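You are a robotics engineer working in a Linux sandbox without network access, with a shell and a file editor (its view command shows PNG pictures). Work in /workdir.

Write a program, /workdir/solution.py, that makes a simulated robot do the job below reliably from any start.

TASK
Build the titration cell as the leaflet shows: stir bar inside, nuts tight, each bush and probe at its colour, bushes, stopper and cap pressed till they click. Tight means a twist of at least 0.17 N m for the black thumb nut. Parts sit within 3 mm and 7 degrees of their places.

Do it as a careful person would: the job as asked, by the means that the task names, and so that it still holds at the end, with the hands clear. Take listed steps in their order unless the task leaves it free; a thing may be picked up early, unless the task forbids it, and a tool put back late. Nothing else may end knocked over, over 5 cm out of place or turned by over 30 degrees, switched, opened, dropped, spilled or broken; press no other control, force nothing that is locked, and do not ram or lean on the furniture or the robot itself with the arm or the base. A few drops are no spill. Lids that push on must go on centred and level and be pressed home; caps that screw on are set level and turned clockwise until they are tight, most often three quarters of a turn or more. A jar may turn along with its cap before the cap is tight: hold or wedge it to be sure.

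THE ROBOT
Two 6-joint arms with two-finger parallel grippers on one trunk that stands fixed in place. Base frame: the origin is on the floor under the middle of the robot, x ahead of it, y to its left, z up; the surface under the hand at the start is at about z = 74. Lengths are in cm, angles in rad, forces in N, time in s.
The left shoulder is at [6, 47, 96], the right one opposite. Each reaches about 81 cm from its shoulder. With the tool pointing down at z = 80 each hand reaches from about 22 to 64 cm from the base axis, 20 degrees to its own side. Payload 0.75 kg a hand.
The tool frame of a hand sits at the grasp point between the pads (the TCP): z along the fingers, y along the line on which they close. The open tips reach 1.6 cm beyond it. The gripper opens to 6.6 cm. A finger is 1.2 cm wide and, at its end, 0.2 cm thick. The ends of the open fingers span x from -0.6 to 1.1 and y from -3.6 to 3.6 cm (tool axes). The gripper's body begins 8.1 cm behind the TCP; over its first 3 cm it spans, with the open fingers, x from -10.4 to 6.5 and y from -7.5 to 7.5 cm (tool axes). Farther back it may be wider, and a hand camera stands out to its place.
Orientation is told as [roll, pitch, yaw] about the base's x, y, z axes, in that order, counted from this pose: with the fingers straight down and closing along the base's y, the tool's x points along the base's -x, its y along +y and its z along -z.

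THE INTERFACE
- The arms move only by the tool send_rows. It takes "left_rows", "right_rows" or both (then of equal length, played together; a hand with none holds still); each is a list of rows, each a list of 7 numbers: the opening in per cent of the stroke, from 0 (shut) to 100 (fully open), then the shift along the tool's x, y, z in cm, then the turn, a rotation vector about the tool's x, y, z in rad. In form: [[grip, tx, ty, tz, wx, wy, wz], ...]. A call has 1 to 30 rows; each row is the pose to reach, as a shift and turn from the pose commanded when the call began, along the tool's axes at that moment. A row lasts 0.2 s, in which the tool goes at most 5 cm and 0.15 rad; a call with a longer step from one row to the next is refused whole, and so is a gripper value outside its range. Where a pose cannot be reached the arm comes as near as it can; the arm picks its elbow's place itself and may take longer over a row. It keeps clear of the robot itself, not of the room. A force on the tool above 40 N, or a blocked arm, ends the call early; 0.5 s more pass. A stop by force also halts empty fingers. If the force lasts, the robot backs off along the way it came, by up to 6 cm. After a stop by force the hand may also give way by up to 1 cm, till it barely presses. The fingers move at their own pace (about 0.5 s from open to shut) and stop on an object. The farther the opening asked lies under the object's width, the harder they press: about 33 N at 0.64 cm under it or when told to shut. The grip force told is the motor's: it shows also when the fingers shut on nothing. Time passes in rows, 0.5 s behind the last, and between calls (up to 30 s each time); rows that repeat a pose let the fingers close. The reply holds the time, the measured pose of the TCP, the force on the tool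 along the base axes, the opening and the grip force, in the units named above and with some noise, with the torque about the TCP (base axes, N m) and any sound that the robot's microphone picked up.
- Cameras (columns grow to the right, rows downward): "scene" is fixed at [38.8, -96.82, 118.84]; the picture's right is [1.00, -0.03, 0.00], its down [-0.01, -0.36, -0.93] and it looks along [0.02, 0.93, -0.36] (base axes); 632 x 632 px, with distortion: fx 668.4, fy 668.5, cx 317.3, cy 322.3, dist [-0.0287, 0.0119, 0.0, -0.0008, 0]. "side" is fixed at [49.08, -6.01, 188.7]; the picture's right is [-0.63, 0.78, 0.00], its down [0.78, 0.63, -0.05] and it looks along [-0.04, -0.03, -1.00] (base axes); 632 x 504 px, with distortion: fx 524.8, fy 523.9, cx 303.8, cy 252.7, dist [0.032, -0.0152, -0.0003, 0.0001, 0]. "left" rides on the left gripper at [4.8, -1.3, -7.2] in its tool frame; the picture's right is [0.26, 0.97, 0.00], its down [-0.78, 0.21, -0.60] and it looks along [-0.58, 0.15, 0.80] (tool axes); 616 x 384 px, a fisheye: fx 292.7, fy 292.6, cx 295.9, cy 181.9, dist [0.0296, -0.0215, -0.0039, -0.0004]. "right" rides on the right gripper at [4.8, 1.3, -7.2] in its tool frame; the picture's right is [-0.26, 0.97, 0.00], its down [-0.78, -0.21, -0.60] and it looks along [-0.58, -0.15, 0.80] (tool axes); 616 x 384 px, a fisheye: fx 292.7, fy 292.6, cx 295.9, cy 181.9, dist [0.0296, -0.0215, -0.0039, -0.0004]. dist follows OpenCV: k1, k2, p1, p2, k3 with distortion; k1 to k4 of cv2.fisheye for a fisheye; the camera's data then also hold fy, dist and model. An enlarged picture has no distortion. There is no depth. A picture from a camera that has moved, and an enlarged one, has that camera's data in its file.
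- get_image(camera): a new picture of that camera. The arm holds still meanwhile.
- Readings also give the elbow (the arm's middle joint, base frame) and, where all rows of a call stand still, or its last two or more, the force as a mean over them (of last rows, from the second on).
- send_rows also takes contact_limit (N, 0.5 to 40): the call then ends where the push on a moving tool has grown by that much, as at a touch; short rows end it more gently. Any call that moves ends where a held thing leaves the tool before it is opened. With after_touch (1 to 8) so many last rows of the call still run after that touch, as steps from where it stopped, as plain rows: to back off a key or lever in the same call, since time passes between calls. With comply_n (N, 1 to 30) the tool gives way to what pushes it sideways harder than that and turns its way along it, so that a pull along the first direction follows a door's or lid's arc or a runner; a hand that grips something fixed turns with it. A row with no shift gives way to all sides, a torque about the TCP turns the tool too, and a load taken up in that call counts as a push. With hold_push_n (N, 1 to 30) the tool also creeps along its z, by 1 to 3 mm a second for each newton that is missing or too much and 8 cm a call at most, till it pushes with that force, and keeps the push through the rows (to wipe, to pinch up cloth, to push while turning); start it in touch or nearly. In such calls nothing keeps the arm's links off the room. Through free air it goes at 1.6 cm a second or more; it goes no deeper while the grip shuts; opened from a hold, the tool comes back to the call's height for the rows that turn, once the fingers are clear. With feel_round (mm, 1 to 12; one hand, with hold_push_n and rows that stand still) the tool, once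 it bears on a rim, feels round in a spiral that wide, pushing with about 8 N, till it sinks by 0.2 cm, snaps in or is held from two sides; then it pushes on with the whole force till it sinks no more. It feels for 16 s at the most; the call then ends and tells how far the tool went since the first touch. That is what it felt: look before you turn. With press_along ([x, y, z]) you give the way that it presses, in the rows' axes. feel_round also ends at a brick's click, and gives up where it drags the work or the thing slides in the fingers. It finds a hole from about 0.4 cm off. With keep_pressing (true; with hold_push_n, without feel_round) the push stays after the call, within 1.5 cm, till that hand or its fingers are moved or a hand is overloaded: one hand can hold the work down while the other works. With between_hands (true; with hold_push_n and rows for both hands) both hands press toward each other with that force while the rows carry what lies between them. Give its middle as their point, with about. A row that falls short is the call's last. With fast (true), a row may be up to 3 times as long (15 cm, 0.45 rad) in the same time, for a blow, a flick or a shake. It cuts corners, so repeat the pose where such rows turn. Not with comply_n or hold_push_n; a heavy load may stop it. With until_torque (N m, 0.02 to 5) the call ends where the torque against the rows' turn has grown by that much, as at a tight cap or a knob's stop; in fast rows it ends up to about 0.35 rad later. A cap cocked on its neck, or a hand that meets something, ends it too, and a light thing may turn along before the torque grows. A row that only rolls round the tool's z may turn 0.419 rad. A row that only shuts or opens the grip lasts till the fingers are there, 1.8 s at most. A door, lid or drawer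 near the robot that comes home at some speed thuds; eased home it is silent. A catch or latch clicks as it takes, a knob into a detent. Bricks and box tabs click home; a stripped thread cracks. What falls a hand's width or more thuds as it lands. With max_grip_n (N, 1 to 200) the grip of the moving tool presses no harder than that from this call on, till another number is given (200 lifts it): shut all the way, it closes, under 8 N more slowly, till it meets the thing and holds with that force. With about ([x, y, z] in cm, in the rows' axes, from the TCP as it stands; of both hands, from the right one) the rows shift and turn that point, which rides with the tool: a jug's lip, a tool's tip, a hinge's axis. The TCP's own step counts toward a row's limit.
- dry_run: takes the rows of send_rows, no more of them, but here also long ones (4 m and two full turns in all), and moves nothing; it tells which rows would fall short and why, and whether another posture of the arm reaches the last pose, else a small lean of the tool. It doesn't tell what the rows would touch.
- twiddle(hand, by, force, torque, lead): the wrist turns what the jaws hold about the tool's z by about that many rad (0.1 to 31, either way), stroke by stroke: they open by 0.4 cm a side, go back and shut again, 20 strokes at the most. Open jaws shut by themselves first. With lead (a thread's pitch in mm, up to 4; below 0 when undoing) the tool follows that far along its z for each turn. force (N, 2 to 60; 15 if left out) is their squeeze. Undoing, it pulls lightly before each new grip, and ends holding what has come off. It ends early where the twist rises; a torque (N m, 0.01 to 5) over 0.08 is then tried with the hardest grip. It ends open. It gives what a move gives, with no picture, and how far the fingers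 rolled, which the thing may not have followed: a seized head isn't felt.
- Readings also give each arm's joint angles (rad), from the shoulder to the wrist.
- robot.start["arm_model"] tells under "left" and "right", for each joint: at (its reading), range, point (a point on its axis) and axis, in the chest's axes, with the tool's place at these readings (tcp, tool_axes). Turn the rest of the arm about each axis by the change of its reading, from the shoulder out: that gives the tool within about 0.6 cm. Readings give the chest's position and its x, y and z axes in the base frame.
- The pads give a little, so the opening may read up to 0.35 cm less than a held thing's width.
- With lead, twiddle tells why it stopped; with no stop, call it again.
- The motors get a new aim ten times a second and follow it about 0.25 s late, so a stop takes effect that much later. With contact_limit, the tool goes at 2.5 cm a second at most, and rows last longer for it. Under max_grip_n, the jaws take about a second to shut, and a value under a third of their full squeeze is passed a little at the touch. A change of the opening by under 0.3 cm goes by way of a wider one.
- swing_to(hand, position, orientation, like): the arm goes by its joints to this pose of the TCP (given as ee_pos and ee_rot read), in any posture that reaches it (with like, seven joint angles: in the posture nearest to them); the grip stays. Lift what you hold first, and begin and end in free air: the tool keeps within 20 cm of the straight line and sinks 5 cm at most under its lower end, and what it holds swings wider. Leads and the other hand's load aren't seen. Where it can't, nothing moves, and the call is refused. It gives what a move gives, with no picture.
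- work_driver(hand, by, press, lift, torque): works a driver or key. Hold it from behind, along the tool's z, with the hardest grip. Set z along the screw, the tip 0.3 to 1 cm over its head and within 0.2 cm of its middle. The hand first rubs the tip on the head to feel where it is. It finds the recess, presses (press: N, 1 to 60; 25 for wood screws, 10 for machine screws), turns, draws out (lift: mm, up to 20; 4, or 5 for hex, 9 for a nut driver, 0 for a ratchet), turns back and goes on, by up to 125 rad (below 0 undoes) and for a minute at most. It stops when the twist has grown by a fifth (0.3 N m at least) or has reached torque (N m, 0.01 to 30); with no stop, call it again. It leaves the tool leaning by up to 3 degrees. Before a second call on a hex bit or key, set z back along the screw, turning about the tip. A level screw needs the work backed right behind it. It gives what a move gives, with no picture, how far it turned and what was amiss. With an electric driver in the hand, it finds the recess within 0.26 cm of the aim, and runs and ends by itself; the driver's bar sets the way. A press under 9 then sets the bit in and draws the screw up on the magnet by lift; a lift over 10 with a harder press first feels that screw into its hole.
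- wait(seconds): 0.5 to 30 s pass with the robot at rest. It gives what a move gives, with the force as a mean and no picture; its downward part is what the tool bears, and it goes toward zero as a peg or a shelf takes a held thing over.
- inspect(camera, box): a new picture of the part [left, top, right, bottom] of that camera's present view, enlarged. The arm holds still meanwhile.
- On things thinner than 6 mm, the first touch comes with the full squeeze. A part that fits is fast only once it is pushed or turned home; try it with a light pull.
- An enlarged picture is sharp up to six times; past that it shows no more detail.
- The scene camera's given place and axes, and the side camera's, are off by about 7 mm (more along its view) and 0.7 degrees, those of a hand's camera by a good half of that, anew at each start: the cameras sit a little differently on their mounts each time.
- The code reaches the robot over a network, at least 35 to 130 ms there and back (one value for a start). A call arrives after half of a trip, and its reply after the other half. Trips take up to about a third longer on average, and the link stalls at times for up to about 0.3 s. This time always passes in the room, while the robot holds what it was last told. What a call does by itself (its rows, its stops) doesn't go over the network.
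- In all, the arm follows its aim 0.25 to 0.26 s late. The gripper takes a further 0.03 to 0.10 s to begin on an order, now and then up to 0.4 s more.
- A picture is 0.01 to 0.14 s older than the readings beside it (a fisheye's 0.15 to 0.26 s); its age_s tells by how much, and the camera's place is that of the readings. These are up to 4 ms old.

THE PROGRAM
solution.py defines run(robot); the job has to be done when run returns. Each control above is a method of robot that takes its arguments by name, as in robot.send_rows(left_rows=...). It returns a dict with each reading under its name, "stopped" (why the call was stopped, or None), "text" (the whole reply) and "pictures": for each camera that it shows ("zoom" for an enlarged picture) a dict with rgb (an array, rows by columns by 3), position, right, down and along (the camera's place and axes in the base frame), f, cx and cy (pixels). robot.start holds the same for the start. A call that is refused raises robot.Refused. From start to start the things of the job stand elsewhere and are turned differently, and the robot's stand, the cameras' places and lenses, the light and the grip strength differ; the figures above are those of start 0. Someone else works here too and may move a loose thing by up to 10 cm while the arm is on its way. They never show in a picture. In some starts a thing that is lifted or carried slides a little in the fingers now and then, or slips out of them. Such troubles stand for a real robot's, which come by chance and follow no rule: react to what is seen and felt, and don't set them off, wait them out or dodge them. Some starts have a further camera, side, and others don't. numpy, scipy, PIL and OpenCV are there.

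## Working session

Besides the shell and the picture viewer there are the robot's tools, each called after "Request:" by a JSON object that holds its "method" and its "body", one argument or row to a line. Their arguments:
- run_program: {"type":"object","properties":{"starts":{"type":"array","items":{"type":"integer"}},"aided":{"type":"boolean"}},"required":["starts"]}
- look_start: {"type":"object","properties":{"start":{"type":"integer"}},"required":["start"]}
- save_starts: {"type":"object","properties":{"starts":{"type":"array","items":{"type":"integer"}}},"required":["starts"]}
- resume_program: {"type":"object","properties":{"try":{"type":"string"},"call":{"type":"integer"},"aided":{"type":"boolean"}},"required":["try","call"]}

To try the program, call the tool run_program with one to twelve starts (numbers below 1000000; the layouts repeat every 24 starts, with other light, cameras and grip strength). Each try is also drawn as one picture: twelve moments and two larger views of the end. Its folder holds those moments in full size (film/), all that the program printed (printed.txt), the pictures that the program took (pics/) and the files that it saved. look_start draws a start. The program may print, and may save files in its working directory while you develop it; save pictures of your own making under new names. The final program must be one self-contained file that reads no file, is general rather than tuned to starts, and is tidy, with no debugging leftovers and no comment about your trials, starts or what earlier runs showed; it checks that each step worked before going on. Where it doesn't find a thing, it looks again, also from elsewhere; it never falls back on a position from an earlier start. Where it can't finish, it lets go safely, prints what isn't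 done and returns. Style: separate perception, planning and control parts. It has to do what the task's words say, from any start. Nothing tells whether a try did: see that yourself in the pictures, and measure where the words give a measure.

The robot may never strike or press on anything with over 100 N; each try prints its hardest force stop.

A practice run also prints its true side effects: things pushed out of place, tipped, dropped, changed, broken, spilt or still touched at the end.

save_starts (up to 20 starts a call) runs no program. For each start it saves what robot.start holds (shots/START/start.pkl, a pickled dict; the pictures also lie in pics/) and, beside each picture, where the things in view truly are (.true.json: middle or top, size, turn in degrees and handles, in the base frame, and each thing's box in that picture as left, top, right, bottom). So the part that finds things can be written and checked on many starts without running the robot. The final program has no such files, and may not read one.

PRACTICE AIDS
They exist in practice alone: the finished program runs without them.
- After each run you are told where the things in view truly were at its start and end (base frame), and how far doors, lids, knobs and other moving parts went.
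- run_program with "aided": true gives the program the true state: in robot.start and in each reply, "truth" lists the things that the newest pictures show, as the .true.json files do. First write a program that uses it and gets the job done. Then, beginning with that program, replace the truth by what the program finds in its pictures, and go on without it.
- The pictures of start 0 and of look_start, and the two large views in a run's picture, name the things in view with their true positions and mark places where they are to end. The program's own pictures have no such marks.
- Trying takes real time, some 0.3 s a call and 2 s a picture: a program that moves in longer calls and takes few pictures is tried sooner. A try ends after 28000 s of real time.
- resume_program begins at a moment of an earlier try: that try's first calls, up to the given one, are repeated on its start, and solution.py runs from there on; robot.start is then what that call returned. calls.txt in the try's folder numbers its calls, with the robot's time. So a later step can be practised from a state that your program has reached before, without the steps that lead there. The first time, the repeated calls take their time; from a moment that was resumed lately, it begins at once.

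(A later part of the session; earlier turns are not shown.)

View /workdir/v/a.png

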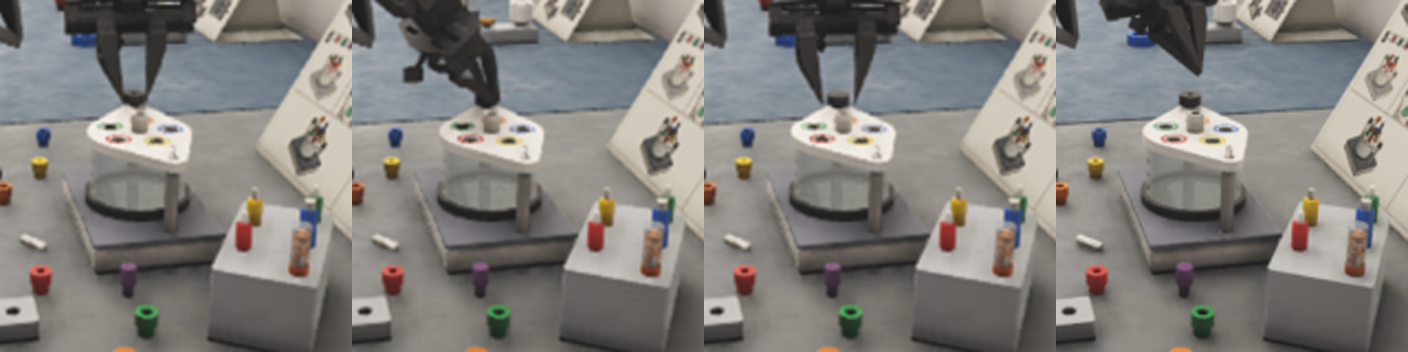

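```bash
cd /workdir; ls; wc -l src/*; cat src/a_geometry.py src/b_things.py
```

```text
_all.py
a.log
an1.py
an2.py
an3.py
an4.py
bak
bundle.py
camu.py
cat.py
cells.pkl
cells0.pkl
cells1.pkl
dev.py
e1.py
ed.py
hook.py
klib.py
meas.py
mk.py
mont.py
mounts.pkl
old
pics
runs
shots
solution.py
src
start0
t1.py
t10.py
t11.py
t12.py
t13.py
t14.py
t15.py
t16.py
t17.py
t18.py
t19.py
t2.py
t20.py
t21.py
t22.py
t3.pkl
t3.py
t4.py
t4_0.pkl
t4_1.pkl
t4_2.pkl
t4_5.pkl
t5.py
t6.py
t7.py
t8.py
t9.py
tab.py
top.log
v
x
xlib.py
  344 src/a_geometry.py
  219 src/b_things.py
   92 src/c_linkage.py
  328 src/d_vision.py
  351 src/e_perception.py
  272 src/f_planning.py
  176 src/g_control.py
  144 src/h_job.py
 1926 total
import copy
import heapq
import itertools
from dataclasses import dataclass, field
from functools import cached_property, lru_cache

import cv2
import numpy as np
from scipy.spatial import ConvexHull
from scipy.spatial.transform import Rotation

# ======================================================================================
# Geometry (cm, rad)
# ======================================================================================

UP = np.array([0.0, 0.0, 1.0])
ORIGIN = np.zeros(3)


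def unit(v):
    v = np.asarray(v, float)
    return v / (np.linalg.norm(v, axis=-1, keepdims=True) + 1e-12)


def wrap(angle):
    return (angle + np.pi) % (2 * np.pi) - np.pi


def plane_turn(angle, i, j):
    """The rotation, or a stack of them, that takes axis i toward axis j."""
    R = np.zeros((*np.shape(angle), 3, 3))
    R[..., 3 - i - j, 3 - i - j] = 1.0
    R[..., i, i] = R[..., j, j] = np.cos(angle)
    R[..., j, i] = np.sin(angle)
    R[..., i, j] = -R[..., j, i]
    return R


def rot_z(angle):
    return plane_turn(angle, 0, 1)


def rot_y(angle):
    return plane_turn(angle, 2, 0)


def rot_exp(w):
    return Rotation.from_rotvec(np.array(w, float)).as_matrix()


def rot_log(R):
    return Rotation.from_matrix(R).as_rotvec()


def rot_between(a, b):
    """The least rotation that takes direction a to direction b."""
    axis = np.cross(a, b)
    return rot_exp(unit(axis) * np.arctan2(np.linalg.norm(axis), np.dot(a, b)))


def bearing(v):
    return np.arctan2(v[1], v[0])


def flat_distance(a, b):
    return float(np.hypot(a[0] - b[0], a[1] - b[1]))


def grid(*axes):
    return np.array(list(itertools.product(*axes)), float)


def span(half, step):
    """Evenly spaced values from -half to half, with 0 among them."""
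    count = int(np.ceil(half / step - 1e-9))
    return np.linspace(-half, half, 2 * count + 1)


def lever(arm):
    """Takes a twist about one point to the same twist about a point that lies arm from it."""
    matrix = np.eye(6)
    matrix[:3, 3:] = np.cross(np.eye(3), arm).T
    return matrix


class Pose:
    """A rigid transform: rotation R, then shift p."""

    def __init__(self, p=ORIGIN, R=np.eye(3)):
        self.p, self.R = np.array(p, float), np.array(R, float)

    def __matmul__(self, other):
        R = self.R @ other.R
        return Pose(self.R @ other.p + self.p, 1.5 * R - 0.5 * R @ R.T @ R)  # kept orthonormal

    def __call__(self, points):
        return np.asarray(points, float) @ self.R.T + self.p

    def inverse(self):
        return Pose(-self.R.T @ self.p, self.R.T)

    def shifted(self, shift):
        return Pose(self.p + shift, self.R)

    def raised(self, height):
        return self.shifted(UP * height)

    def turned(self, R, about):
        return Pose(about + R @ (self.p - about), R @ self.R)

    def nudged(self, twist):
        """Shifted and turned about its own origin, both along the outer axes."""
        return Pose(self.p + twist[:3], rot_exp(twist[3:]) @ self.R)

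    def spun(self, angle):
        """Turned about its own z axis."""
        return Pose(self.p, self.R @ rot_z(angle))

    def toward(self, other, share):
        return self.nudged(share * self.twist_to(other))

    def twist_to(self, other):
        return np.r_[other.p - self.p, rot_log(other.R @ self.R.T)]

    @property
    def axis(self):
        return self.R[:, 2]

    @property
    def tilt(self):
        return float(np.arccos(np.clip(self.R[2, 2], -1, 1)))

    @property
    def yaw(self):
        return bearing(self.R[:, 0])


class Solid:
    """A convex body, kept as its corners and its bounding planes."""

    def __init__(self, corners):
        hull = ConvexHull(np.asarray(corners, float))
        self.corners, self.faces = hull.points[hull.vertices], hull.points[hull.simplices]
        self.planes = np.unique(hull.equations.round(6), axis=0)
        self.middle = (self.corners.min(0) + self.corners.max(0)) / 2
        self.radius = np.linalg.norm(self.corners - self.middle, axis=1).max()

    def distance(self, points):
        """Signed distance; it errs on the short side near corners."""
        return (points @ self.planes[:, :3].T + self.planes[:, 3]).max(-1)

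    def surface(self, spacing):
        """Its corners, and points all over its faces about spacing apart."""
        points = [self.corners]
        for face in self.faces:
            count = int(2 * np.ptp(face, axis=0).max() / spacing) + 1
            shares = grid(range(count + 1), range(count + 1))
            shares = shares[shares.sum(1) <= count] / count
            points.append(face[0] + shares @ (face[1:] - face[0]))
        points = np.vstack(points)
        _, first = np.unique((points / spacing).round(), axis=0, return_index=True)
        return points[np.union1d(first, np.arange(len(self.corners)))]

    def hides(self, eye, points, grow):
        """Which of the points lie behind the solid, grown by a margin, as seen from eye."""
        rays = points - eye
        slope = rays @ self.planes[:, :3].T
        slope[np.abs(slope) < 1e-9] = 1e-9
        t = -(self.planes[:, :3] @ eye + self.planes[:, 3] - grow) / slope
        enter = np.where(slope < 0, t, 0.0).max(1)
        leave = np.where(slope > 0, t, 1.0).min(1)
        return enter < np.minimum(leave, 1 - 0.03 / np.linalg.norm(rays, axis=1))


def circle(radius, count, at=(0.0, 0.0), phase=0.0):
    a = phase + np.arange(count) * 2 * np.pi / count
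    return np.c_[np.cos(a), np.sin(a)] * radius + at


def rectangle(half_x, half_y, at=(0.0, 0.0), rounding=0.0):
    signs = np.array([[1, 1], [-1, 1], [-1, -1], [1, -1]])
    centres = signs * [half_x - rounding, half_y - rounding] + at
    if not rounding:
        return centres
    return outline(np.vstack([circle(rounding, 12, c) for c in centres]))


def outline(points):
    return points[ConvexHull(points).vertices]


def at_height(points, z):
    return np.c_[points, np.full(len(points), z)]


def slab(polygon, z0, z1):
    return Solid(np.vstack([at_height(polygon, z0), at_height(polygon, z1)]))


class Shape:
    """What a thing looks like (edge samples) and the room it takes (convex solids).

    An edge sample holds its point, its tangent, the normals of the two faces that meet in
    it, and two contrasts as RGB weights: the thing against its background, for when the
    edge is an outline, and the first face against the second, for when both are seen.
    Solids hide what lies behind them or within their halo; glass only takes room.
    """

    def __init__(self, spacing=0.1, solids=(), halo=0.05):
        self.spacing, self.halo = spacing, halo
        self.edges = np.zeros((0, 6, 3))
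        self.solids, self.glass = list(solids), []

    @cached_property
    def hull(self):
        return Solid(np.vstack([solid.corners for solid in self.solids + self.glass]))

    @cached_property
    def skin(self):
        return np.vstack([solid.surface(0.6) for solid in self.solids + self.glass])

    def add_edges(self, points, tangent, first, second, look, crease=ORIGIN):
        columns = np.broadcast_arrays(points, tangent, unit(first), unit(second), look, crease)
        self.edges = np.concatenate([self.edges, np.stack(columns, 1)])
        return self

    def line(self, a, b, first, second, look, crease=ORIGIN):
        a, b = np.array(a, float), np.array(b, float)
        count = max(1, round(np.linalg.norm(b - a) / self.spacing))
        points = a + (b - a) * ((np.arange(count) + 0.5) / count)[:, None]
        return self.add_edges(points, unit(b - a), first, second, look, crease)

    def rim(self, radius, z, first, second, look, crease=ORIGIN, at=(0.0, 0.0)):
        """A level circle between two faces whose normals are given as (radial, upward)."""
        count = int(np.clip(2 * np.pi * radius / self.spacing, 20, 120))
        radial = at_height(circle(1.0, count), 0.0)
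        return self.add_edges(radial * radius + [*at, z], np.cross(UP, radial),
                              radial * first[0] + UP * first[1],
                              radial * second[0] + UP * second[1], look, crease)

    def paint(self, radius, z, contrast, at=(0.0, 0.0)):
        """A circle on a level face, with the contrast of its inside against its outside."""
        return self.rim(radius, z, (-0.01, 1), (0.01, 1), ORIGIN, contrast, at)

    def lathe(self, profile, look, at=(0.0, 0.0), top=ORIGIN, ends=(True, True), solid=True):
        """A convex body of revolution; profile lists (radius, z) from the bottom up."""
        profile = np.array(profile, float)
        steps = np.diff(profile, axis=0)
        normals = [(0, -1), *unit(steps[:, ::-1] * [1, -1]), (0, 1)]
        last = len(profile) - 1
        for k, (radius, z) in enumerate(profile):
            if (k > 0 or ends[0]) and (k < last or ends[1]):
                self.rim(radius, z, normals[k + 1], normals[k], look,
                         top if k == last else ORIGIN, at)
        sides = 40
        spokes = at_height(circle(1.0, sides), 0.0)
        before, after = (at_height(circle(1.0, sides, phase=s * np.pi / sides), 0.0)
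                         for s in (-1, 1))
        for (r0, z0), (r1, z1), (out, up) in zip(profile, profile[1:], normals[1:]):
            if z1 - z0 > 0.25:
                for spoke, a, b in zip(spokes, before, after):
                    self.line(spoke * r0 + [*at, z0], spoke * r1 + [*at, z1],
                              a * out + UP * up, b * out + UP * up, look)
        if solid:
            self.solids.append(Solid(np.vstack([at_height(circle(r, 16, at), z)
                                                for r, z in profile])))
        return self

    def loft(self, lower, upper, look, top=ORIGIN, rims=(None, None)):
        """A convex body between two level polygons (n x 3) that run anticlockwise."""
        normals = unit(np.cross(np.roll(lower, -1, 0) - lower, upper - lower))
        below, above = (look if rim is None else rim for rim in rims)
        for k, normal in enumerate(normals):
            following = (k + 1) % len(lower)
            self.line(upper[k], upper[following], UP, normal, above, top)
            self.line(lower[k], lower[following], normal, -UP, below)
            self.line(lower[k], upper[k], normals[k - 1], normal, look)
        self.solids.append(Solid(np.vstack([lower, upper])))
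        return self

    def prism(self, polygon, z0, z1, look, top=ORIGIN, rims=(None, None)):
        return self.loft(at_height(polygon, z0), at_height(polygon, z1), look, top, rims)

    def finished(self):
        """Drops the samples that have no contrast to look for."""
        self.edges = self.edges[np.abs(self.edges[:, 4:]).sum((1, 2)) > 0]
        return self


class Body:
    """A shape at a place."""

    def __init__(self, name, shape, pose=None):
        self.name, self.shape, self.pose = name, shape, pose

    def at(self, pose):
        return Body(self.name, self.shape, pose)

    @property
    def middle(self):
        return self.pose(self.shape.hull.middle)

    @property
    def top(self):
        return self.pose(self.shape.hull.corners)[:, 2].max()

    @property
    def bottom(self):
        return self.pose(self.shape.hull.corners)[:, 2].min()

    def gaps(self, points, most):
        """How far each point lies from the body, counted up to most."""
        gaps = np.full(len(points), float(most))
        hull = self.shape.hull
        near = np.flatnonzero(((points - self.middle) ** 2).sum(1) < (hull.radius + most) ** 2)
        if len(near):
            local = (points[near] - self.pose.p) @ self.pose.R
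            for solid in self.shape.solids + self.shape.glass:
                gaps[near] = np.minimum(gaps[near], solid.distance(local))
        return gaps

    def gap_to(self, other, most):
        """How far two bodies lie apart, counted up to most."""
        pairs = (self, other), (other, self)
        for a, b in pairs:
            if a.shape.hull.distance((b.middle - a.pose.p) @ a.pose.R) > b.shape.hull.radius + most:
                return most
        return min(a.gaps(b.pose(b.shape.skin), most).min() for a, b in pairs)

    def hides(self, eye, points, grow):
        hidden = np.zeros(len(points), bool)
        eye, points = (eye - self.pose.p) @ self.pose.R, (points - self.pose.p) @ self.pose.R
        rays = unit(points - eye)

        def in_line(solid):
            offset = solid.middle - eye
            return offset @ offset - (rays @ offset) ** 2 < (solid.radius + 2 * abs(grow)) ** 2

        if in_line(self.shape.hull).any():
            for solid in self.shape.solids:
                near = in_line(solid) & ~hidden
                if near.any():
                    hidden[near] = solid.hides(eye, points[near], grow)
        return hidden
# ======================================================================================
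# The things of the job, and the gripper
# ======================================================================================

TABLE = 74.0

LIGHT = np.full(3, 1 / 3)
DARK = -LIGHT
EITHER = np.full(3, 9.0)
SLATE = np.array([-0.7, -1.3, 2.0])
HUE = {"red": np.array([1.0, -0.5, -0.5]), "green": np.array([-0.8, 1.0, -0.2]),
       "blue": np.array([-0.8, -0.2, 1.0]), "yellow": np.array([0.5, 0.5, -1.0]),
       "orange": np.array([1.0, 0.0, -1.0]), "purple": np.array([1.0, -2.0, 1.0])}

# The cell and its lid: x runs to the rear, y to the left; the origin lies under the middle.
STUDS = np.array([[1.4, 7.8], [1.4, -7.8]])
PORTS = {colour: 3.3 * rot_z(k * 2 * np.pi / 5)[:2, 0]
         for k, colour in enumerate(["blue", "orange", "green", "red", "yellow"])}
PLATE_TOP, VESSEL_FLOOR, POST_TOP, STUD_TOP = 3.4, 3.85, 10.0, 12.15
LID_TOP, BOSS_TOP = 1.0, 3.0
SPIGOT, BUSH_TOP, STEM = 1.0, 2.2, 1.2
RACK_TOP = 6.8


def rod(radius, z0, z1, chamfer=0.0):
    return [(radius, z0), (radius, z1 - chamfer)] + [(radius - chamfer, z1)] * (chamfer > 0)


def cell_shape():
    shape = Shape(0.4)
    shape.prism(rectangle(6.52, 9.53), PLATE_TOP - 0.4, PLATE_TOP, SLATE, rims=(ORIGIN, None))
    shape.prism(rectangle(6.15, 9.12), 0.0, PLATE_TOP - 0.4, ORIGIN, rims=(DARK, None))
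    shape.lathe([(5.6, PLATE_TOP), (5.6, PLATE_TOP + 1.02)], DARK, solid=False)
    shape.solids.append(slab(circle(5.6, 32), PLATE_TOP, VESSEL_FLOOR))
    shape.rim(5.0, POST_TOP + 0.03, (0, 1), (1, 0), LIGHT, LIGHT)
    shape.paint(4.63, POST_TOP + 0.03, DARK)
    inner, outer = circle(4.63, 16), circle(5.1, 16)
    shape.glass = [slab(np.vstack([inner[[k - 1, k]], outer[[k - 1, k]]]), PLATE_TOP, POST_TOP)
                   for k in range(16)]
    shape.spacing = 0.25
    for at in STUDS:
        shape.lathe([(0.635, PLATE_TOP), (0.635, POST_TOP)], EITHER, at, top=LIGHT)
        shape.lathe(rod(0.29, POST_TOP, STUD_TOP + 0.05, 0.1), EITHER, at, ends=(False, True))
    return shape.finished()


def lid_shape():
    shape = Shape(0.3)
    rim = outline(np.vstack([circle(5.4, 72), *(circle(1.3, 24, at) for at in STUDS)]))
    shape.prism(rim, 0.0, LID_TOP, LIGHT, top=LIGHT)
    shape.spacing = 0.2
    for colour, at in PORTS.items():
        shape.paint(1.32, LID_TOP, HUE[colour], at)
        shape.paint(1.02, LID_TOP, -HUE[colour], at)
    shape.lathe([(0.9, LID_TOP), (0.9, BOSS_TOP)], EITHER, top=LIGHT, ends=(False, True))
    return shape.finished()


def stack(*sections):
    """A turned part; each section is a profile with its contrast."""
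    shape = Shape(0.15)
    for k, (profile, look) in enumerate(sections):
        below = sections[k - 1][0][-1][0] if k else 0.0
        above = sections[k + 1][0][0][0] if k + 1 < len(sections) else 0.0
        shape.lathe(profile, look, top=LIGHT, ends=(below < profile[0][0], above < profile[-1][0]))
    return shape.finished()


def laid(shape):
    """How a turned part lies on its side: on the face of its hull under its middle."""
    corners = shape.hull.corners
    side = np.c_[np.hypot(corners[:, 0], corners[:, 1]), corners[:, 2]]
    planes = ConvexHull(np.vstack([side, side * [-1, 1]])).equations
    planes = planes[planes[:, 0] > 0.9]
    bulk = np.array([ConvexHull(solid.corners).volume for solid in shape.solids])
    weight = bulk @ [solid.middle[2] for solid in shape.solids] / bulk.sum()
    out, along, offset = planes[np.argmax(planes[:, 1] * weight + planes[:, 2])]
    return Pose([0, 0, -offset], rot_y(np.pi / 2 + np.arctan2(along, out)))


@dataclass(eq=False)
class Kind:
    """A sort of part. Its origin is the middle of the end that goes in first; z is its axis."""
    shape: Shape
    colour: str
    band: tuple                 # the stretch of its axis within which the fingertips hold it
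    width: float                # its width there
    entry: float = 0.0          # its way from the first touch to its seat
    sides: int = 0              # how many turns about its axis look alike; 0 for a round part
    clicks: bool = False
    stands: bool = True         # whether it can stand on the table
    rests: dict = field(default_factory=dict)

    def __post_init__(self):
        self.length = self.shape.hull.corners[:, 2].max()
        self.mark = UP * np.mean(self.band)
        if self.stands:
            self.rests["upright"] = Pose()
        if self.sides != 1:
            self.rests["lying"] = laid(self.shape)
        if self.stands and self.sides != 1:
            self.rests["overturned"] = Pose(UP * self.length, rot_y(np.pi))


def bush_kind(colour):
    shape = stack((rod(0.77, 0, SPIGOT), HUE[colour]), (rod(0.99, SPIGOT, BUSH_TOP), HUE[colour]))
    return Kind(shape, colour, (SPIGOT + 0.2, BUSH_TOP), 1.98, SPIGOT, clicks=True)


def probe_kind(colour, shaft, shaft_radius, radius, body, pin_radius, sides=0):
    top = shaft + body
    shape = stack((rod(shaft_radius, 0, shaft), EITHER))
    if sides:
        shape.prism(circle(radius, sides), shaft, top - 0.1, HUE[colour])
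    else:
        shape.lathe(rod(radius, shaft, top, 0.1), HUE[colour])
    shape.lathe(rod(pin_radius, top, top + 1.0, 0.07), EITHER, ends=(False, True)).finished()
    return Kind(shape, colour, (shaft + 0.3, top - 0.1), 2 * radius, shaft, sides, stands=False,
                rests={"racked": Pose(UP * (RACK_TOP - shaft))})


def tube_kind(shaft=3.2):
    shape = stack((rod(0.5, 0, shaft), EITHER), (rod(0.8, shaft, shaft + 0.8), HUE["orange"]))
    shape.lathe(rod(0.66, shaft + 1.0, shaft + 3.5), HUE["orange"], ends=(False, True), solid=False)
    shape.lathe(rod(0.8, shaft + 3.5, shaft + 4.2), EITHER, ends=(False, True), solid=False)
    shape.glass.append(slab(circle(0.8, 16), shaft + 0.8, shaft + 4.2))
    return Kind(shape.finished(), "orange", (shaft + 0.3, shaft + 4.0), 1.6, shaft, stands=False,
                rests={"racked": Pose(UP * (RACK_TOP - shaft))})


CELL = cell_shape()
BLOCK = Shape(0.2).prism(rectangle(2.0, 2.0, rounding=0.3), 0.0, 2.2, EITHER, top=EITHER)
BLOCK.paint(0.5, 2.2, DARK).finished()
SOCKET = Shape(solids=[slab(circle(2.5, 8), 0.0, RACK_TOP)])
LID = Kind(lid_shape(), "white", (LID_TOP + 0.3, BOSS_TOP), 1.8, STUD_TOP - POST_TOP, sides=1)
BAR = Kind(Shape(0.15).lathe([(0.28, 0), (0.46, 0.22), (0.46, 3.18), (0.28, 3.4)], LIGHT).finished(),
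           "white", (0.3, 3.1), 0.9, stands=False)
NUT = Kind(stack((rod(0.72, 0, 0.4), DARK), (rod(1.24, 0.4, 1.5), DARK)).paint(0.34, 1.5, DARK),
           "black", (0.3, 1.5), 2.5, STUD_TOP - POST_TOP - LID_TOP)
STOPPER = Kind(stack((rod(0.51, 0, STEM), EITHER), (rod(0.79, STEM, 2.96), HUE["purple"])),
               "purple", (STEM + 0.3, 2.9), 1.6, STEM, clicks=True)
CAP = Kind(stack((rod(1.1, 0, 1.3, 0.09), HUE["orange"])), "orange", (0.3, 1.3), 2.2, 1.0, clicks=True)
BUSHES = {colour: bush_kind(colour) for colour in PORTS}
PROBES = {"blue": probe_kind("blue", 6.2, 0.5, 0.75, 3.2, 0.45),
          "yellow": probe_kind("yellow", 6.2, 0.3, 0.7, 2.4, 0.3),
          "green": probe_kind("green", 6.2, 0.4, 0.7, 2.4, 0.3),
          "red": probe_kind("red", 5.8, 0.3, 0.7, 2.4, 0.3, sides=6),
          "orange": tube_kind()}


class Part(Body):
    """A loose part, and the seat on another body where it belongs."""

    def __init__(self, name, kind, host, seat):
        super().__init__(name, kind.shape)
        self.kind, self.host, self.seat = kind, host, Pose(seat)
        self.fitted, self.last_seen = False, None

    def lose(self, near):
        self.pose, self.last_seen = None, near

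    @property
    def home(self):
        return self.host.pose @ self.seat

    def home_for(self, pose):
        """Of the poses in which it sits right, the one nearest to a pose."""
        home, sides = self.home, self.kind.sides
        spin = (home.inverse() @ pose.turned(rot_between(pose.axis, home.axis), pose.p)).yaw
        return home.spun(spin - wrap(spin * sides) / sides if sides else spin)


def parts_list(cell):
    """The parts, grouped by the leaflet's steps and in their order."""
    bar = Part("stir bar", BAR, cell, UP * VESSEL_FLOOR)
    lid = Part("lid", LID, cell, UP * POST_TOP)
    nuts = [Part(f"{side} thumb nut", NUT, cell, [*at, POST_TOP + LID_TOP])
            for side, at in zip(("left", "right"), STUDS)]
    bushes = {colour: Part(f"{colour} bush", kind, lid, [*PORTS[colour], LID_TOP - SPIGOT])
              for colour, kind in BUSHES.items()}
    stopper = Part("stopper", STOPPER, lid, UP * (BOSS_TOP - STEM))
    probes = {colour: Part(f"{colour} probe", kind, bushes[colour], UP * (BUSH_TOP - kind.entry))
              for colour, kind in PROBES.items()}
    cap = Part("cap", CAP, probes["orange"], UP * (PROBES["orange"].length - CAP.entry))
    return [[bar], [lid], nuts, list(bushes.values()), [stopper], list(probes.values()), [cap]]


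# The gripper, in tool axes.
STROKE = 6.6
FINGERTIP = np.array([0.38, 0.0, 1.63])
FINGER_TIP = np.array([[0.87, 0.22], [-0.11, 0.22], [-0.11, 0.0], [0.87, 0.0]])
FINGER_BASE = np.array([[1.8, 2.5], [-1.67, 2.5], [-1.67, 0.38], [1.8, 0.38]])
FINGER_BASE_Z = -3.3
PALM = Shape(solids=[slab(rectangle(3.4, 7.5), -11.1, -8.1),
                     slab(rectangle(1.8, 2.5, (4.8, 0)), -10.0, -7.0),
                     slab(rectangle(2.7, 2.3, (-7.7, 0)), -12.5, -8.1),
                     slab(rectangle(4.5, 3.3, (-2.0, 0)), -15.0, -10.0),
                     slab(circle(3.6, 8), -22.5, -11.0)], halo=0.5)
BENCH = Body("bench", Shape(solids=[slab(rectangle(3.0, 60.0, (15.5, 0)), 80.0, 83.6),
                                    *(slab(circle(7.5, 8, (6, y)), 83.0, 99.0) for y in (-47, 47))]),
             Pose())
FOREARM = Shape(solids=[slab(circle(3.4, 8), -2.0, 31.0)], halo=0.5)


@lru_cache(maxsize=None)
def finger_shape(width):
    """Both fingers, open by width."""
    shape = Shape(0.12, halo=0.1)
    for side in (1, -1):
        base, tip = (((corners + [0, width / 2]) * [1, side])[::side]
                     for corners in (FINGER_BASE, FINGER_TIP))
        shape.loft(at_height(base, FINGER_BASE_Z), at_height(tip, FINGERTIP[2]), DARK,
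                   rims=(ORIGIN, None))
        shape.solids.append(Solid([(sign * x, side * (y + width / 2), z) for sign in (-1, 1)
                                   for x, y1, z in ((1.9, 2.5, FINGER_BASE_Z), (2.9, 3.0, -4.6),
                                                    (2.9, 3.0, -5.6), (2.2, 3.0, -8.1))
                                   for y in (0.3, y1)]))
    shape.edges = shape.edges[shape.edges[:, 0, 2] > -1.8]
    return shape.finished()
```

```bash
cd /workdir; cat src/c_linkage.py src/d_vision.py
```

```text
# ======================================================================================
# Kinematics of an arm
# ======================================================================================

UPPER_ARM = np.array([5.955, 0.0, 30.0])
LOWER_ARM, HAND_LENGTH, LONGEST_REACH = 30.0, 19.975, 59.9
JOINT_LOW = np.array([-3.05, -1.815, 0.035, -3.05, -1.83, -3.05])
JOINT_HIGH = np.array([3.05, 1.222, 3.107, 3.05, 2.2, 3.05])
ELBOW_STRAIGHT = np.arctan2(UPPER_ARM[0], UPPER_ARM[2])
HAND_DOWN = np.diag([-1.0, 1.0, -1.0])


def leaning(lean, heading=0.0):
    """Tool axes with the fingers leaning toward a heading and the camera behind them."""
    return rot_z(heading) @ rot_y(-lean) @ HAND_DOWN


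class Linkage:
    """Waist, shoulder, elbow, forearm roll, wrist pitch and wrist roll."""

    TURNS = (rot_z, rot_y, rot_y, rot_z, rot_y, rot_z)
    AXES = (2, 1, 1, 2, 1, 2)
    LINKS = (ORIGIN, ORIGIN, UPPER_ARM, UP * LOWER_ARM, ORIGIN, ORIGIN)
    MASSES = ((1, UPPER_ARM / 2, 0.8), (2, UP * LOWER_ARM / 2, 0.6), (5, (-0.5, 0.0, 6.5), 0.9))

    def __init__(self, shoulder):
        self.shoulder = shoulder

    def frames(self, q):
        frames = [Pose(self.shoulder)]
        for angle, link, turn in zip(q, self.LINKS, self.TURNS):
            frames.append(Pose(frames[-1](link), frames[-1].R @ turn(angle)))
        return frames[1:]

    def tool(self, q):
        return self.frames(q)[-1] @ Pose(UP * HAND_LENGTH)

    def jacobian(self, q, point):
        """How a point on the tool shifts and how the tool turns, for each joint."""
        frames = self.frames(q)
        axes = np.array([frame.R[:, k] for frame, k in zip(frames, self.AXES)])
        return np.vstack([np.cross(axes, point - [frame.p for frame in frames]).T, axes.T])

    def weight_torques(self, q):
        """The torque of the arm's own weight about each joint, in N m."""
        frames = self.frames(q)
        return sum(-0.0981 * mass * self.jacobian(q, frames[link](at))[2] * (np.arange(6) <= link)
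                   for link, at, mass in self.MASSES)

    def solve(self, p, R, near=np.zeros(6)):
        """Joint angles for a tool pose or a stack of them; out of reach, the arm is straight."""
        wrist = p - R[..., 2] * HAND_LENGTH - self.shoulder
        upper = np.linalg.norm(UPPER_ARM)
        bend = np.arccos(np.clip(((wrist ** 2).sum(-1) - upper ** 2 - LOWER_ARM ** 2)
                                 / (2 * upper * LOWER_ARM), -1, 1))
        waist = np.arctan2(wrist[..., 1], wrist[..., 0])
        dip = (np.arctan2(np.hypot(wrist[..., 0], wrist[..., 1]), wrist[..., 2])
               - np.arctan2(LOWER_ARM * np.sin(bend), upper + LOWER_ARM * np.cos(bend)))
        M = (rot_z(waist) @ rot_y(dip + bend)).swapaxes(-1, -2) @ R
        roll, spin = np.arctan2(M[..., 1, 2], M[..., 0, 2]), np.arctan2(M[..., 2, 1], -M[..., 2, 0])
        pitch = np.arccos(np.clip(M[..., 2, 2], -1, 1))
        arm = [waist, dip - ELBOW_STRAIGHT, bend + ELBOW_STRAIGHT]
        plain = np.stack([*arm, roll, pitch, spin], -1)
        flipped = np.stack([*arm, wrap(roll + np.pi), -pitch, wrap(spin + np.pi)], -1)
        nearer = np.abs(plain - near).sum(-1) <= np.abs(flipped - near).sum(-1)
        return np.where(nearer[..., None], plain, flipped)

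    def within_reach(self, tool):
        """The tool pose, drawn toward the shoulder as far as it takes to reach it."""
        wrist = tool.p - tool.axis * HAND_LENGTH - self.shoulder
        return tool.shifted(-unit(wrist) * max(0.0, np.linalg.norm(wrist) - LONGEST_REACH))

    def approach(self, start, goal, point, tolerance, ease):
        """Joint angles near start that bring the tool near goal, by weighted least squares.

        tolerance is the error allowed in the place of a point (tool axes) and in the tool's
        turn, along the base axes; ease is how far each joint may move for as much.
        """
        q, tolerance, ease = start, np.asarray(tolerance), np.broadcast_to(ease, 6)
        for _ in range(4):
            at = self.tool(q) @ Pose(point)
            rows = np.vstack([self.jacobian(q, at.p) / tolerance[:, None], np.diag(1 / ease)])
            misses = np.r_[at.twist_to(goal @ Pose(point)) / tolerance, (start - q) / ease]
            q = q + np.linalg.lstsq(rows, misses, rcond=None)[0]
            q = np.clip(q, JOINT_LOW, JOINT_HIGH)
        return q

    def bodies(self, q, width, side):
        """The fingers, the palm and the forearm."""
        tool = self.tool(q)
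        return [Body(f"{side} fingers", finger_shape(round(width, 1)), tool),
                Body(f"{side} palm", PALM, tool), Body(f"{side} forearm", FOREARM, self.frames(q)[2])]
# ======================================================================================
# Perception: pictures, and fitting shapes to their edges
# ======================================================================================

FISHEYE_RIM = 1.05
FAINTEST_STEP, CLEAR_STEP = 3.0, 16.0
# For each colour: the middle and half width of its hues in degrees, and its least saturation.
HUE_RANGES = {"red": (-1, 11, 0.42), "orange": (24, 13, 0.3), "yellow": (51, 13, 0.4),
              "green": (135, 25, 0.25), "blue": (222, 14, 0.42), "purple": (293, 25, 0.18)}


def lens_forward(model, dist, rays):
    """Rays in a camera's axes to distorted coordinates at unit focal length."""
    if model == "fisheye":
        across = np.hypot(rays[..., 0], rays[..., 1]) + 1e-12
        angle = np.minimum(np.arctan2(across, rays[..., 2]), 1.35)
        bent = angle * np.polyval([*dist[::-1], 1.0], angle ** 2)
        return rays[..., :2] * (bent / across)[..., None]
    xy = rays[..., :2] / np.maximum(rays[..., 2:], 1e-3)
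    if dist is None:
        return xy
    k1, k2, p1, p2, k3 = dist
    x, y = xy[..., 0], xy[..., 1]
    r2 = np.minimum(x * x + y * y, 2.0)
    gain = 1 + r2 * (k1 + r2 * (k2 + r2 * k3))
    return np.stack([x * gain + 2 * p1 * x * y + p2 * (r2 + 2 * x * x),
                     y * gain + p1 * (r2 + 2 * y * y) + 2 * p2 * x * y], -1)


class View:
    """A picture with its lens. told is the camera's pose by the robot, pose the best known.

    rig lists the bodies that ride with the camera, in its frame, and others the other arm's.
    """

    def __init__(self, picture):
        axes = np.array([picture[k] for k in ("right", "down", "along")], float).T
        self.told = Pose(picture["position"], Rotation.from_matrix(axes).as_matrix())
        self.pose = self.told
        self.focal = np.array([picture["f"], picture.get("fy", picture["f"])], float)
        self.centre = np.array([picture["cx"], picture["cy"]], float)
        self.model = picture.get("model")
        self.dist = None if picture.get("dist") is None else np.array(picture["dist"], float)
        self.rgb = np.asarray(picture["rgb"], np.uint8)
        self.size = np.array(self.rgb.shape[1::-1])
        self.blurs, self.rig, self.others = {}, [], []

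    def at(self, pose):
        view = copy.copy(self)
        view.pose = pose
        return view

    def blurred(self, sigma):
        if sigma not in self.blurs:
            self.blurs[sigma] = cv2.GaussianBlur(self.rgb, (0, 0), sigma)
        return self.blurs[sigma]

    @cached_property
    def masks(self):
        """For each colour, the pixels that have it."""
        value, low = self.rgb.max(-1), self.rgb.min(-1)
        plain = (low > 50) & (value < 245) & (low > 0.78 * value)
        grey = np.median(self.rgb[plain], axis=0) if plain.any() else np.full(3, 128.0)
        balanced = (self.blurred(0.6) / grey).astype(np.float32)
        hue, saturation, value = cv2.split(cv2.cvtColor(balanced, cv2.COLOR_RGB2HSV))
        masks = {colour: (np.abs((hue - middle + 180) % 360 - 180) < half)
                 & (saturation > least) & (value > 0.2)
                 for colour, (middle, half, least) in HUE_RANGES.items()}
        coarse = np.clip(np.where(value < 0.6, 1.0, value)[::4, ::4] * 100, 0, 255)
        around = cv2.resize(cv2.medianBlur(coarse.astype(np.uint8), 31), tuple(self.size)) / 100
        masks["black"] = (value < 0.72 * around) & (saturation < 0.3)
        masks["white"] = (value > 1.1 * around) & (saturation < 0.15)
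        return masks

    def project(self, points):
        rays = (np.asarray(points) - self.pose.p) @ self.pose.R
        return lens_forward(self.model, self.dist, rays) * self.focal + self.centre

    def rays(self, pixels):
        """Directions, in base axes, along which these pixels look."""
        bent = (np.asarray(pixels, float) - self.centre) / self.focal
        ideal = bent.copy()
        for _ in range(12):
            if self.model == "fisheye":
                angle = np.linalg.norm(ideal, axis=-1, keepdims=True) + 1e-12
                rays = np.concatenate([ideal * np.sin(angle) / angle, np.cos(angle)], -1)
            else:
                rays = np.concatenate([ideal, np.ones_like(ideal[..., :1])], -1)
            ideal = ideal + bent - lens_forward(self.model, self.dist, rays)
        return unit(rays) @ self.pose.R.T

    def on_level(self, pixels, z):
        rays = self.rays(pixels)
        return self.pose.p + rays * (z - self.pose.p[2]) / np.minimum(rays[..., 2:], -1e-3)

    def contains(self, pixels, margin=3.0):
        inside = ((pixels > margin) & (pixels < self.size - 1 - margin)).all(-1)
        if self.model == "fisheye":
            inside &= np.linalg.norm((pixels - self.centre) / self.focal, axis=-1) < FISHEYE_RIM
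        return inside

    def shows(self, points, covers):
        """Which of the points are in the picture and behind none of the covers."""
        shown = self.contains(self.project(points))
        for cover in [*(b.at(self.pose @ b.pose) for b in self.rig), *self.others, *covers]:
            if shown.any():
                shown[shown] = ~cover.hides(self.pose.p, points[shown], cover.shape.halo)
        return shown

    def scale(self, points):
        """Pixels per cm at these points."""
        return self.focal[0] / np.linalg.norm(np.asarray(points) - self.pose.p, axis=-1)

    def slopes(self, points):
        """Pixels, and how they change as the points move: n x 2 and n x 2 x 3."""
        pixels = self.project(points)
        moved = self.project(points[:, None] + 1e-4 * np.eye(3))
        return pixels, (moved - pixels[:, None]).transpose(0, 2, 1) / 1e-4

    def sample(self, pixels, sigma=0.6):
        flat = np.asarray(pixels, np.float32).reshape(-1, pixels.shape[-2], 2)
        colours = cv2.remap(self.blurred(sigma), flat, None, cv2.INTER_LINEAR,
                            borderMode=cv2.BORDER_REPLICATE)
        return colours.reshape(*pixels.shape[:-1], 3).astype(np.float32)


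class Edges:
    """The edges that a body should show in a view, and where the picture has them."""

    def __init__(self, view, body, covers, most=500):
        self.view, self.body = view, body
        point, tangent, first, second, look, crease = body.shape.edges.transpose(1, 0, 2)
        toward = unit(body.pose.inverse()(view.pose.p) - point)
        facing = (first * toward).sum(1), (second * toward).sum(1)
        is_outline = (facing[0] > 0) != (facing[1] > 0)
        is_crease = (facing[0] > 0.08) & (facing[1] > 0.08)
        contrast = np.where(is_outline[:, None], look, crease * is_crease[:, None])
        outward = np.where(is_outline[:, None], first + second, second - first)
        keep = np.flatnonzero(np.abs(contrast).sum(1) > 0)
        keep = keep[~body.hides(view.pose.p, body.pose(point[keep]), -0.03)]
        keep = keep[view.shows(body.pose(point[keep]), [c for c in covers if c.name != body.name])]
        keep = keep[::len(keep) // most + 1]
        self.index, self.local, self.contrast = keep, point[keep], contrast[keep]
        self.pixels, slopes = view.slopes(body.pose(self.local))
        along = unit(np.einsum("nij,nj->ni", slopes, tangent[keep] @ body.pose.R.T))
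        across = along[:, ::-1] * [1, -1]
        side = np.einsum("ni,nij,nj->n", across, slopes, outward[keep] @ body.pose.R.T)
        self.along, self.across = along, across * np.sign(side)[:, None]
        self.found = self.pixels.copy()
        self.weight, self.offset = np.zeros((2, len(keep)))

    def __len__(self):
        return len(self.local)

    def steps(self, colour_steps):
        """How strongly colour steps (outside to inside) agree with the expected contrast."""
        contrast = self.contrast.reshape(len(self), *[1] * (colour_steps.ndim - 2), 3)
        either = np.linalg.norm(colour_steps, axis=-1) * 0.5
        return np.where(contrast[..., 0] == EITHER[0], either, (colour_steps * contrast).sum(-1))

    def search(self, reach):
        """Looks for each edge up to reach pixels to either side of where it should be."""
        if not len(self):
            return self
        pitch = 0.5 if reach < 6 else 1.0
        half = int(reach / pitch) + 3
        offsets = np.arange(-half, half + 1) * pitch
        line = self.pixels[:, None] + self.across[:, None] * offsets[:, None]
        sigma = 0.6 if reach < 6 else 1.0
        colours = sum(self.view.sample(line + s * self.along[:, None], sigma)
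                      for s in (-1.2, 0.0, 1.2)) / 3
        span = round(1 / pitch)
        strength = self.steps(colours[:, :-2 * span] - colours[:, 2 * span:])
        offsets = offsets[span:-span]
        inner = strength[:, 1:-1]
        peak = (inner >= strength[:, :-2]) & (inner > strength[:, 2:]) & (inner > FAINTEST_STEP)
        merit = peak * np.sqrt(np.clip(inner, 0, 90)) * np.exp(-(offsets[1:-1] / reach) ** 2)
        rows, best = np.arange(len(self)), merit.argmax(1)
        a, b, c = (strength[rows, best + k] for k in range(3))
        fraction = np.clip(0.5 * (a - c) / np.minimum(a - 2 * b + c, -1e-6), -0.5, 0.5)
        self.offset = offsets[best + 1] + fraction * pitch
        self.found = self.pixels + self.across * self.offset[:, None]
        self.weight = (merit[rows, best] > 0) * np.clip(b / CLEAR_STEP, 0.0, 1.0)
        return self

    def hits(self):
        """Which of the edges the picture shows just where they should be."""
        tolerance = 0.9 + 0.035 * self.view.scale(self.body.middle)
        self.search(tolerance + 1.0)
        return (self.weight > 0) & (np.abs(self.offset) < tolerance)

    def score(self, pixels, sigma):
        """How well the edges match at other pixels (n x trials x 2), for each trial."""
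        def step(direction):
            reach = direction[:, None] * 1.3 * sigma
            return self.steps(self.view.sample(pixels - reach, sigma)
                              - self.view.sample(pixels + reach, sigma))

        across, along = step(self.across), np.abs(step(self.along))
        match = (across - along * (across > 0)) / (np.abs(across) + along + 0.3 * CLEAR_STEP)
        return (match * self.view.contains(pixels)).sum(0)


class Unknown:
    """A pose to be estimated, shared by some views or bodies, with a Gaussian prior.

    The prior has deviations for shift and turn along axes (base axes by default).
    """

    def __init__(self, holders, deviations, axes=np.eye(3), prior=None):
        self.holders = holders if isinstance(holders, list) else [holders]
        self.prior = self.pose if prior is None else prior
        self.root = np.kron(np.eye(2), axes.T) / np.array(deviations, float)[:, None]
        self.covariance = np.linalg.inv(self.root.T @ self.root)

    @property
    def pose(self):
        return self.holders[0].pose

    def nudge(self, twist):
        turn, about = rot_exp(twist[3:]), self.pose.p
        for holder in self.holders:
            holder.pose = holder.pose.turned(turn, about).shifted(twist[:3])

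    def carries(self, holder):
        return any(holder is h for h in self.holders)


def spread(shift, turn):
    return [*np.broadcast_to(shift, 3), *np.broadcast_to(turn, 3)]


def fit(views, bodies, covers, unknowns, reach, ties=()):
    """Moves the unknowns till the bodies' edges lie on those in the pictures.

    covers are the things that may hide them; reach is the first search range in cm.
    A tie (a, b, expected, spread, axes) holds unknown b near a pose expected in the frame of a.
    """
    count = 6 * len(unknowns)
    for stage in (1.0, 0.5, 0.2, 0.0, 0.0):
        found = []
        for view, body in itertools.product(views, bodies):
            edges = Edges(view, body, covers)
            if len(edges):
                scale = np.median(view.scale(body.pose(edges.local)))
                pixels = float(np.clip(stage * reach * scale, 2.0 + 0.02 * scale, 40.0))
                found.append((edges.search(pixels), pixels, 0.7 + 0.008 * scale))
        for _ in range(3):
            normal, pull = np.zeros((count, count)), np.zeros(count)

            def add(rows, misses):
                normal[:] += rows.T @ rows
                pull[:] += rows.T @ misses

            for k, unknown in enumerate(unknowns):
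                rows = np.zeros((6, count))
                rows[:, 6 * k:6 * k + 6] = unknown.root
                add(rows, unknown.root @ unknown.pose.twist_to(unknown.prior))
            for tie in ties:
                add(*tie_rows(tie, unknowns))
            for edges, pixels, noise in found:
                add(*edge_rows(edges, unknowns, max(0.5 * noise, 0.2 * pixels), noise))
            step = np.linalg.solve(normal, pull)
            for k, unknown in enumerate(unknowns):
                unknown.nudge(step[6 * k:6 * k + 6])
    covariance = np.linalg.inv(normal)
    for k, unknown in enumerate(unknowns):
        unknown.covariance = covariance[6 * k:6 * k + 6, 6 * k:6 * k + 6]


def edge_rows(edges, unknowns, softness, noise):
    points = edges.body.pose(edges.local)
    pixels, slopes = edges.view.slopes(points)
    miss = ((edges.found - pixels) * edges.across).sum(1)
    gradient = np.einsum("ni,nij->nj", edges.across, slopes)
    rows = np.zeros((len(edges), 6 * len(unknowns)))
    for k, unknown in enumerate(unknowns):
        sign = unknown.carries(edges.body) - unknown.carries(edges.view)
        if sign:
            rows[:, 6 * k:6 * k + 6] = sign * np.c_[gradient,
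                                                    np.cross(points - unknown.pose.p, gradient)]
    root = np.sqrt(edges.weight / (1 + (miss / softness) ** 2)) / max(noise, 2 * softness)
    return rows * root[:, None], miss * root


def tie_rows(tie, unknowns):
    a, b, expected, deviations, axes = tie
    root = np.kron(np.eye(2), (a.pose.R @ axes).T) / np.array(deviations, float)[:, None]
    rows = np.zeros((6, 6 * len(unknowns)))
    i, j = 6 * unknowns.index(a), 6 * unknowns.index(b)
    rows[:, i:i + 6], rows[:, j:j + 6] = -root @ lever(b.pose.p - a.pose.p), root
    return rows, root @ b.pose.twist_to(a.pose @ expected)


def support(views, body, covers, least=12):
    """The share of the expected edges that the pictures show; 0 if too few are in view."""
    hits = np.concatenate([Edges(view, body, covers).hits() for view in views] + [[]])
    return float(hits.mean()) if len(hits) >= least else 0.0


def best_move(views, bodies, covers, twists, about, grain):
    """Of many small moves of the bodies, the one after which their edges match best.

    The twists turn about a point and lie about grain cm apart at the bodies.
    Returns that twist and the mean score of the edges.
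    """
    turns = Rotation.from_rotvec(twists[:, 3:]).as_matrix()
    total, count = np.zeros(len(twists)), 0
    for view, body in itertools.product(views, bodies):
        edges = Edges(view, body, covers, 120)
        if len(edges):
            sigma = float(np.clip(round(grain * view.scale(body.middle) / 1.5), 1, 6))
            moved = np.einsum("tij,nj->nti", turns, body.pose(edges.local) - about)
            total += edges.score(view.project(moved + about + twists[:, :3]), sigma)
            count += len(edges)
    merit = total * (1 - 0.1 * (twists ** 2).sum(1) / ((twists ** 2).sum(1).max() + 1e-9))
    best = int(np.argmax(merit))
    return twists[best], total[best] / max(count, 40)


def aim_camera(view, bodies, covers, angle):
    """Turns a view's pose, by up to an angle, to where the bodies' edges match best."""
    distance = np.linalg.norm(bodies[0].middle - view.pose.p)
    for size in (angle, angle / 4):
        turns = grid(span(size, size / 8), span(size, size / 8), span(size, size / 4)) @ view.pose.R.T
        twist, _ = best_move([view], bodies, covers, np.c_[0 * turns, turns], view.pose.p,
                             distance * size / 8)
        view.pose = view.pose.nudged(-twist)
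```

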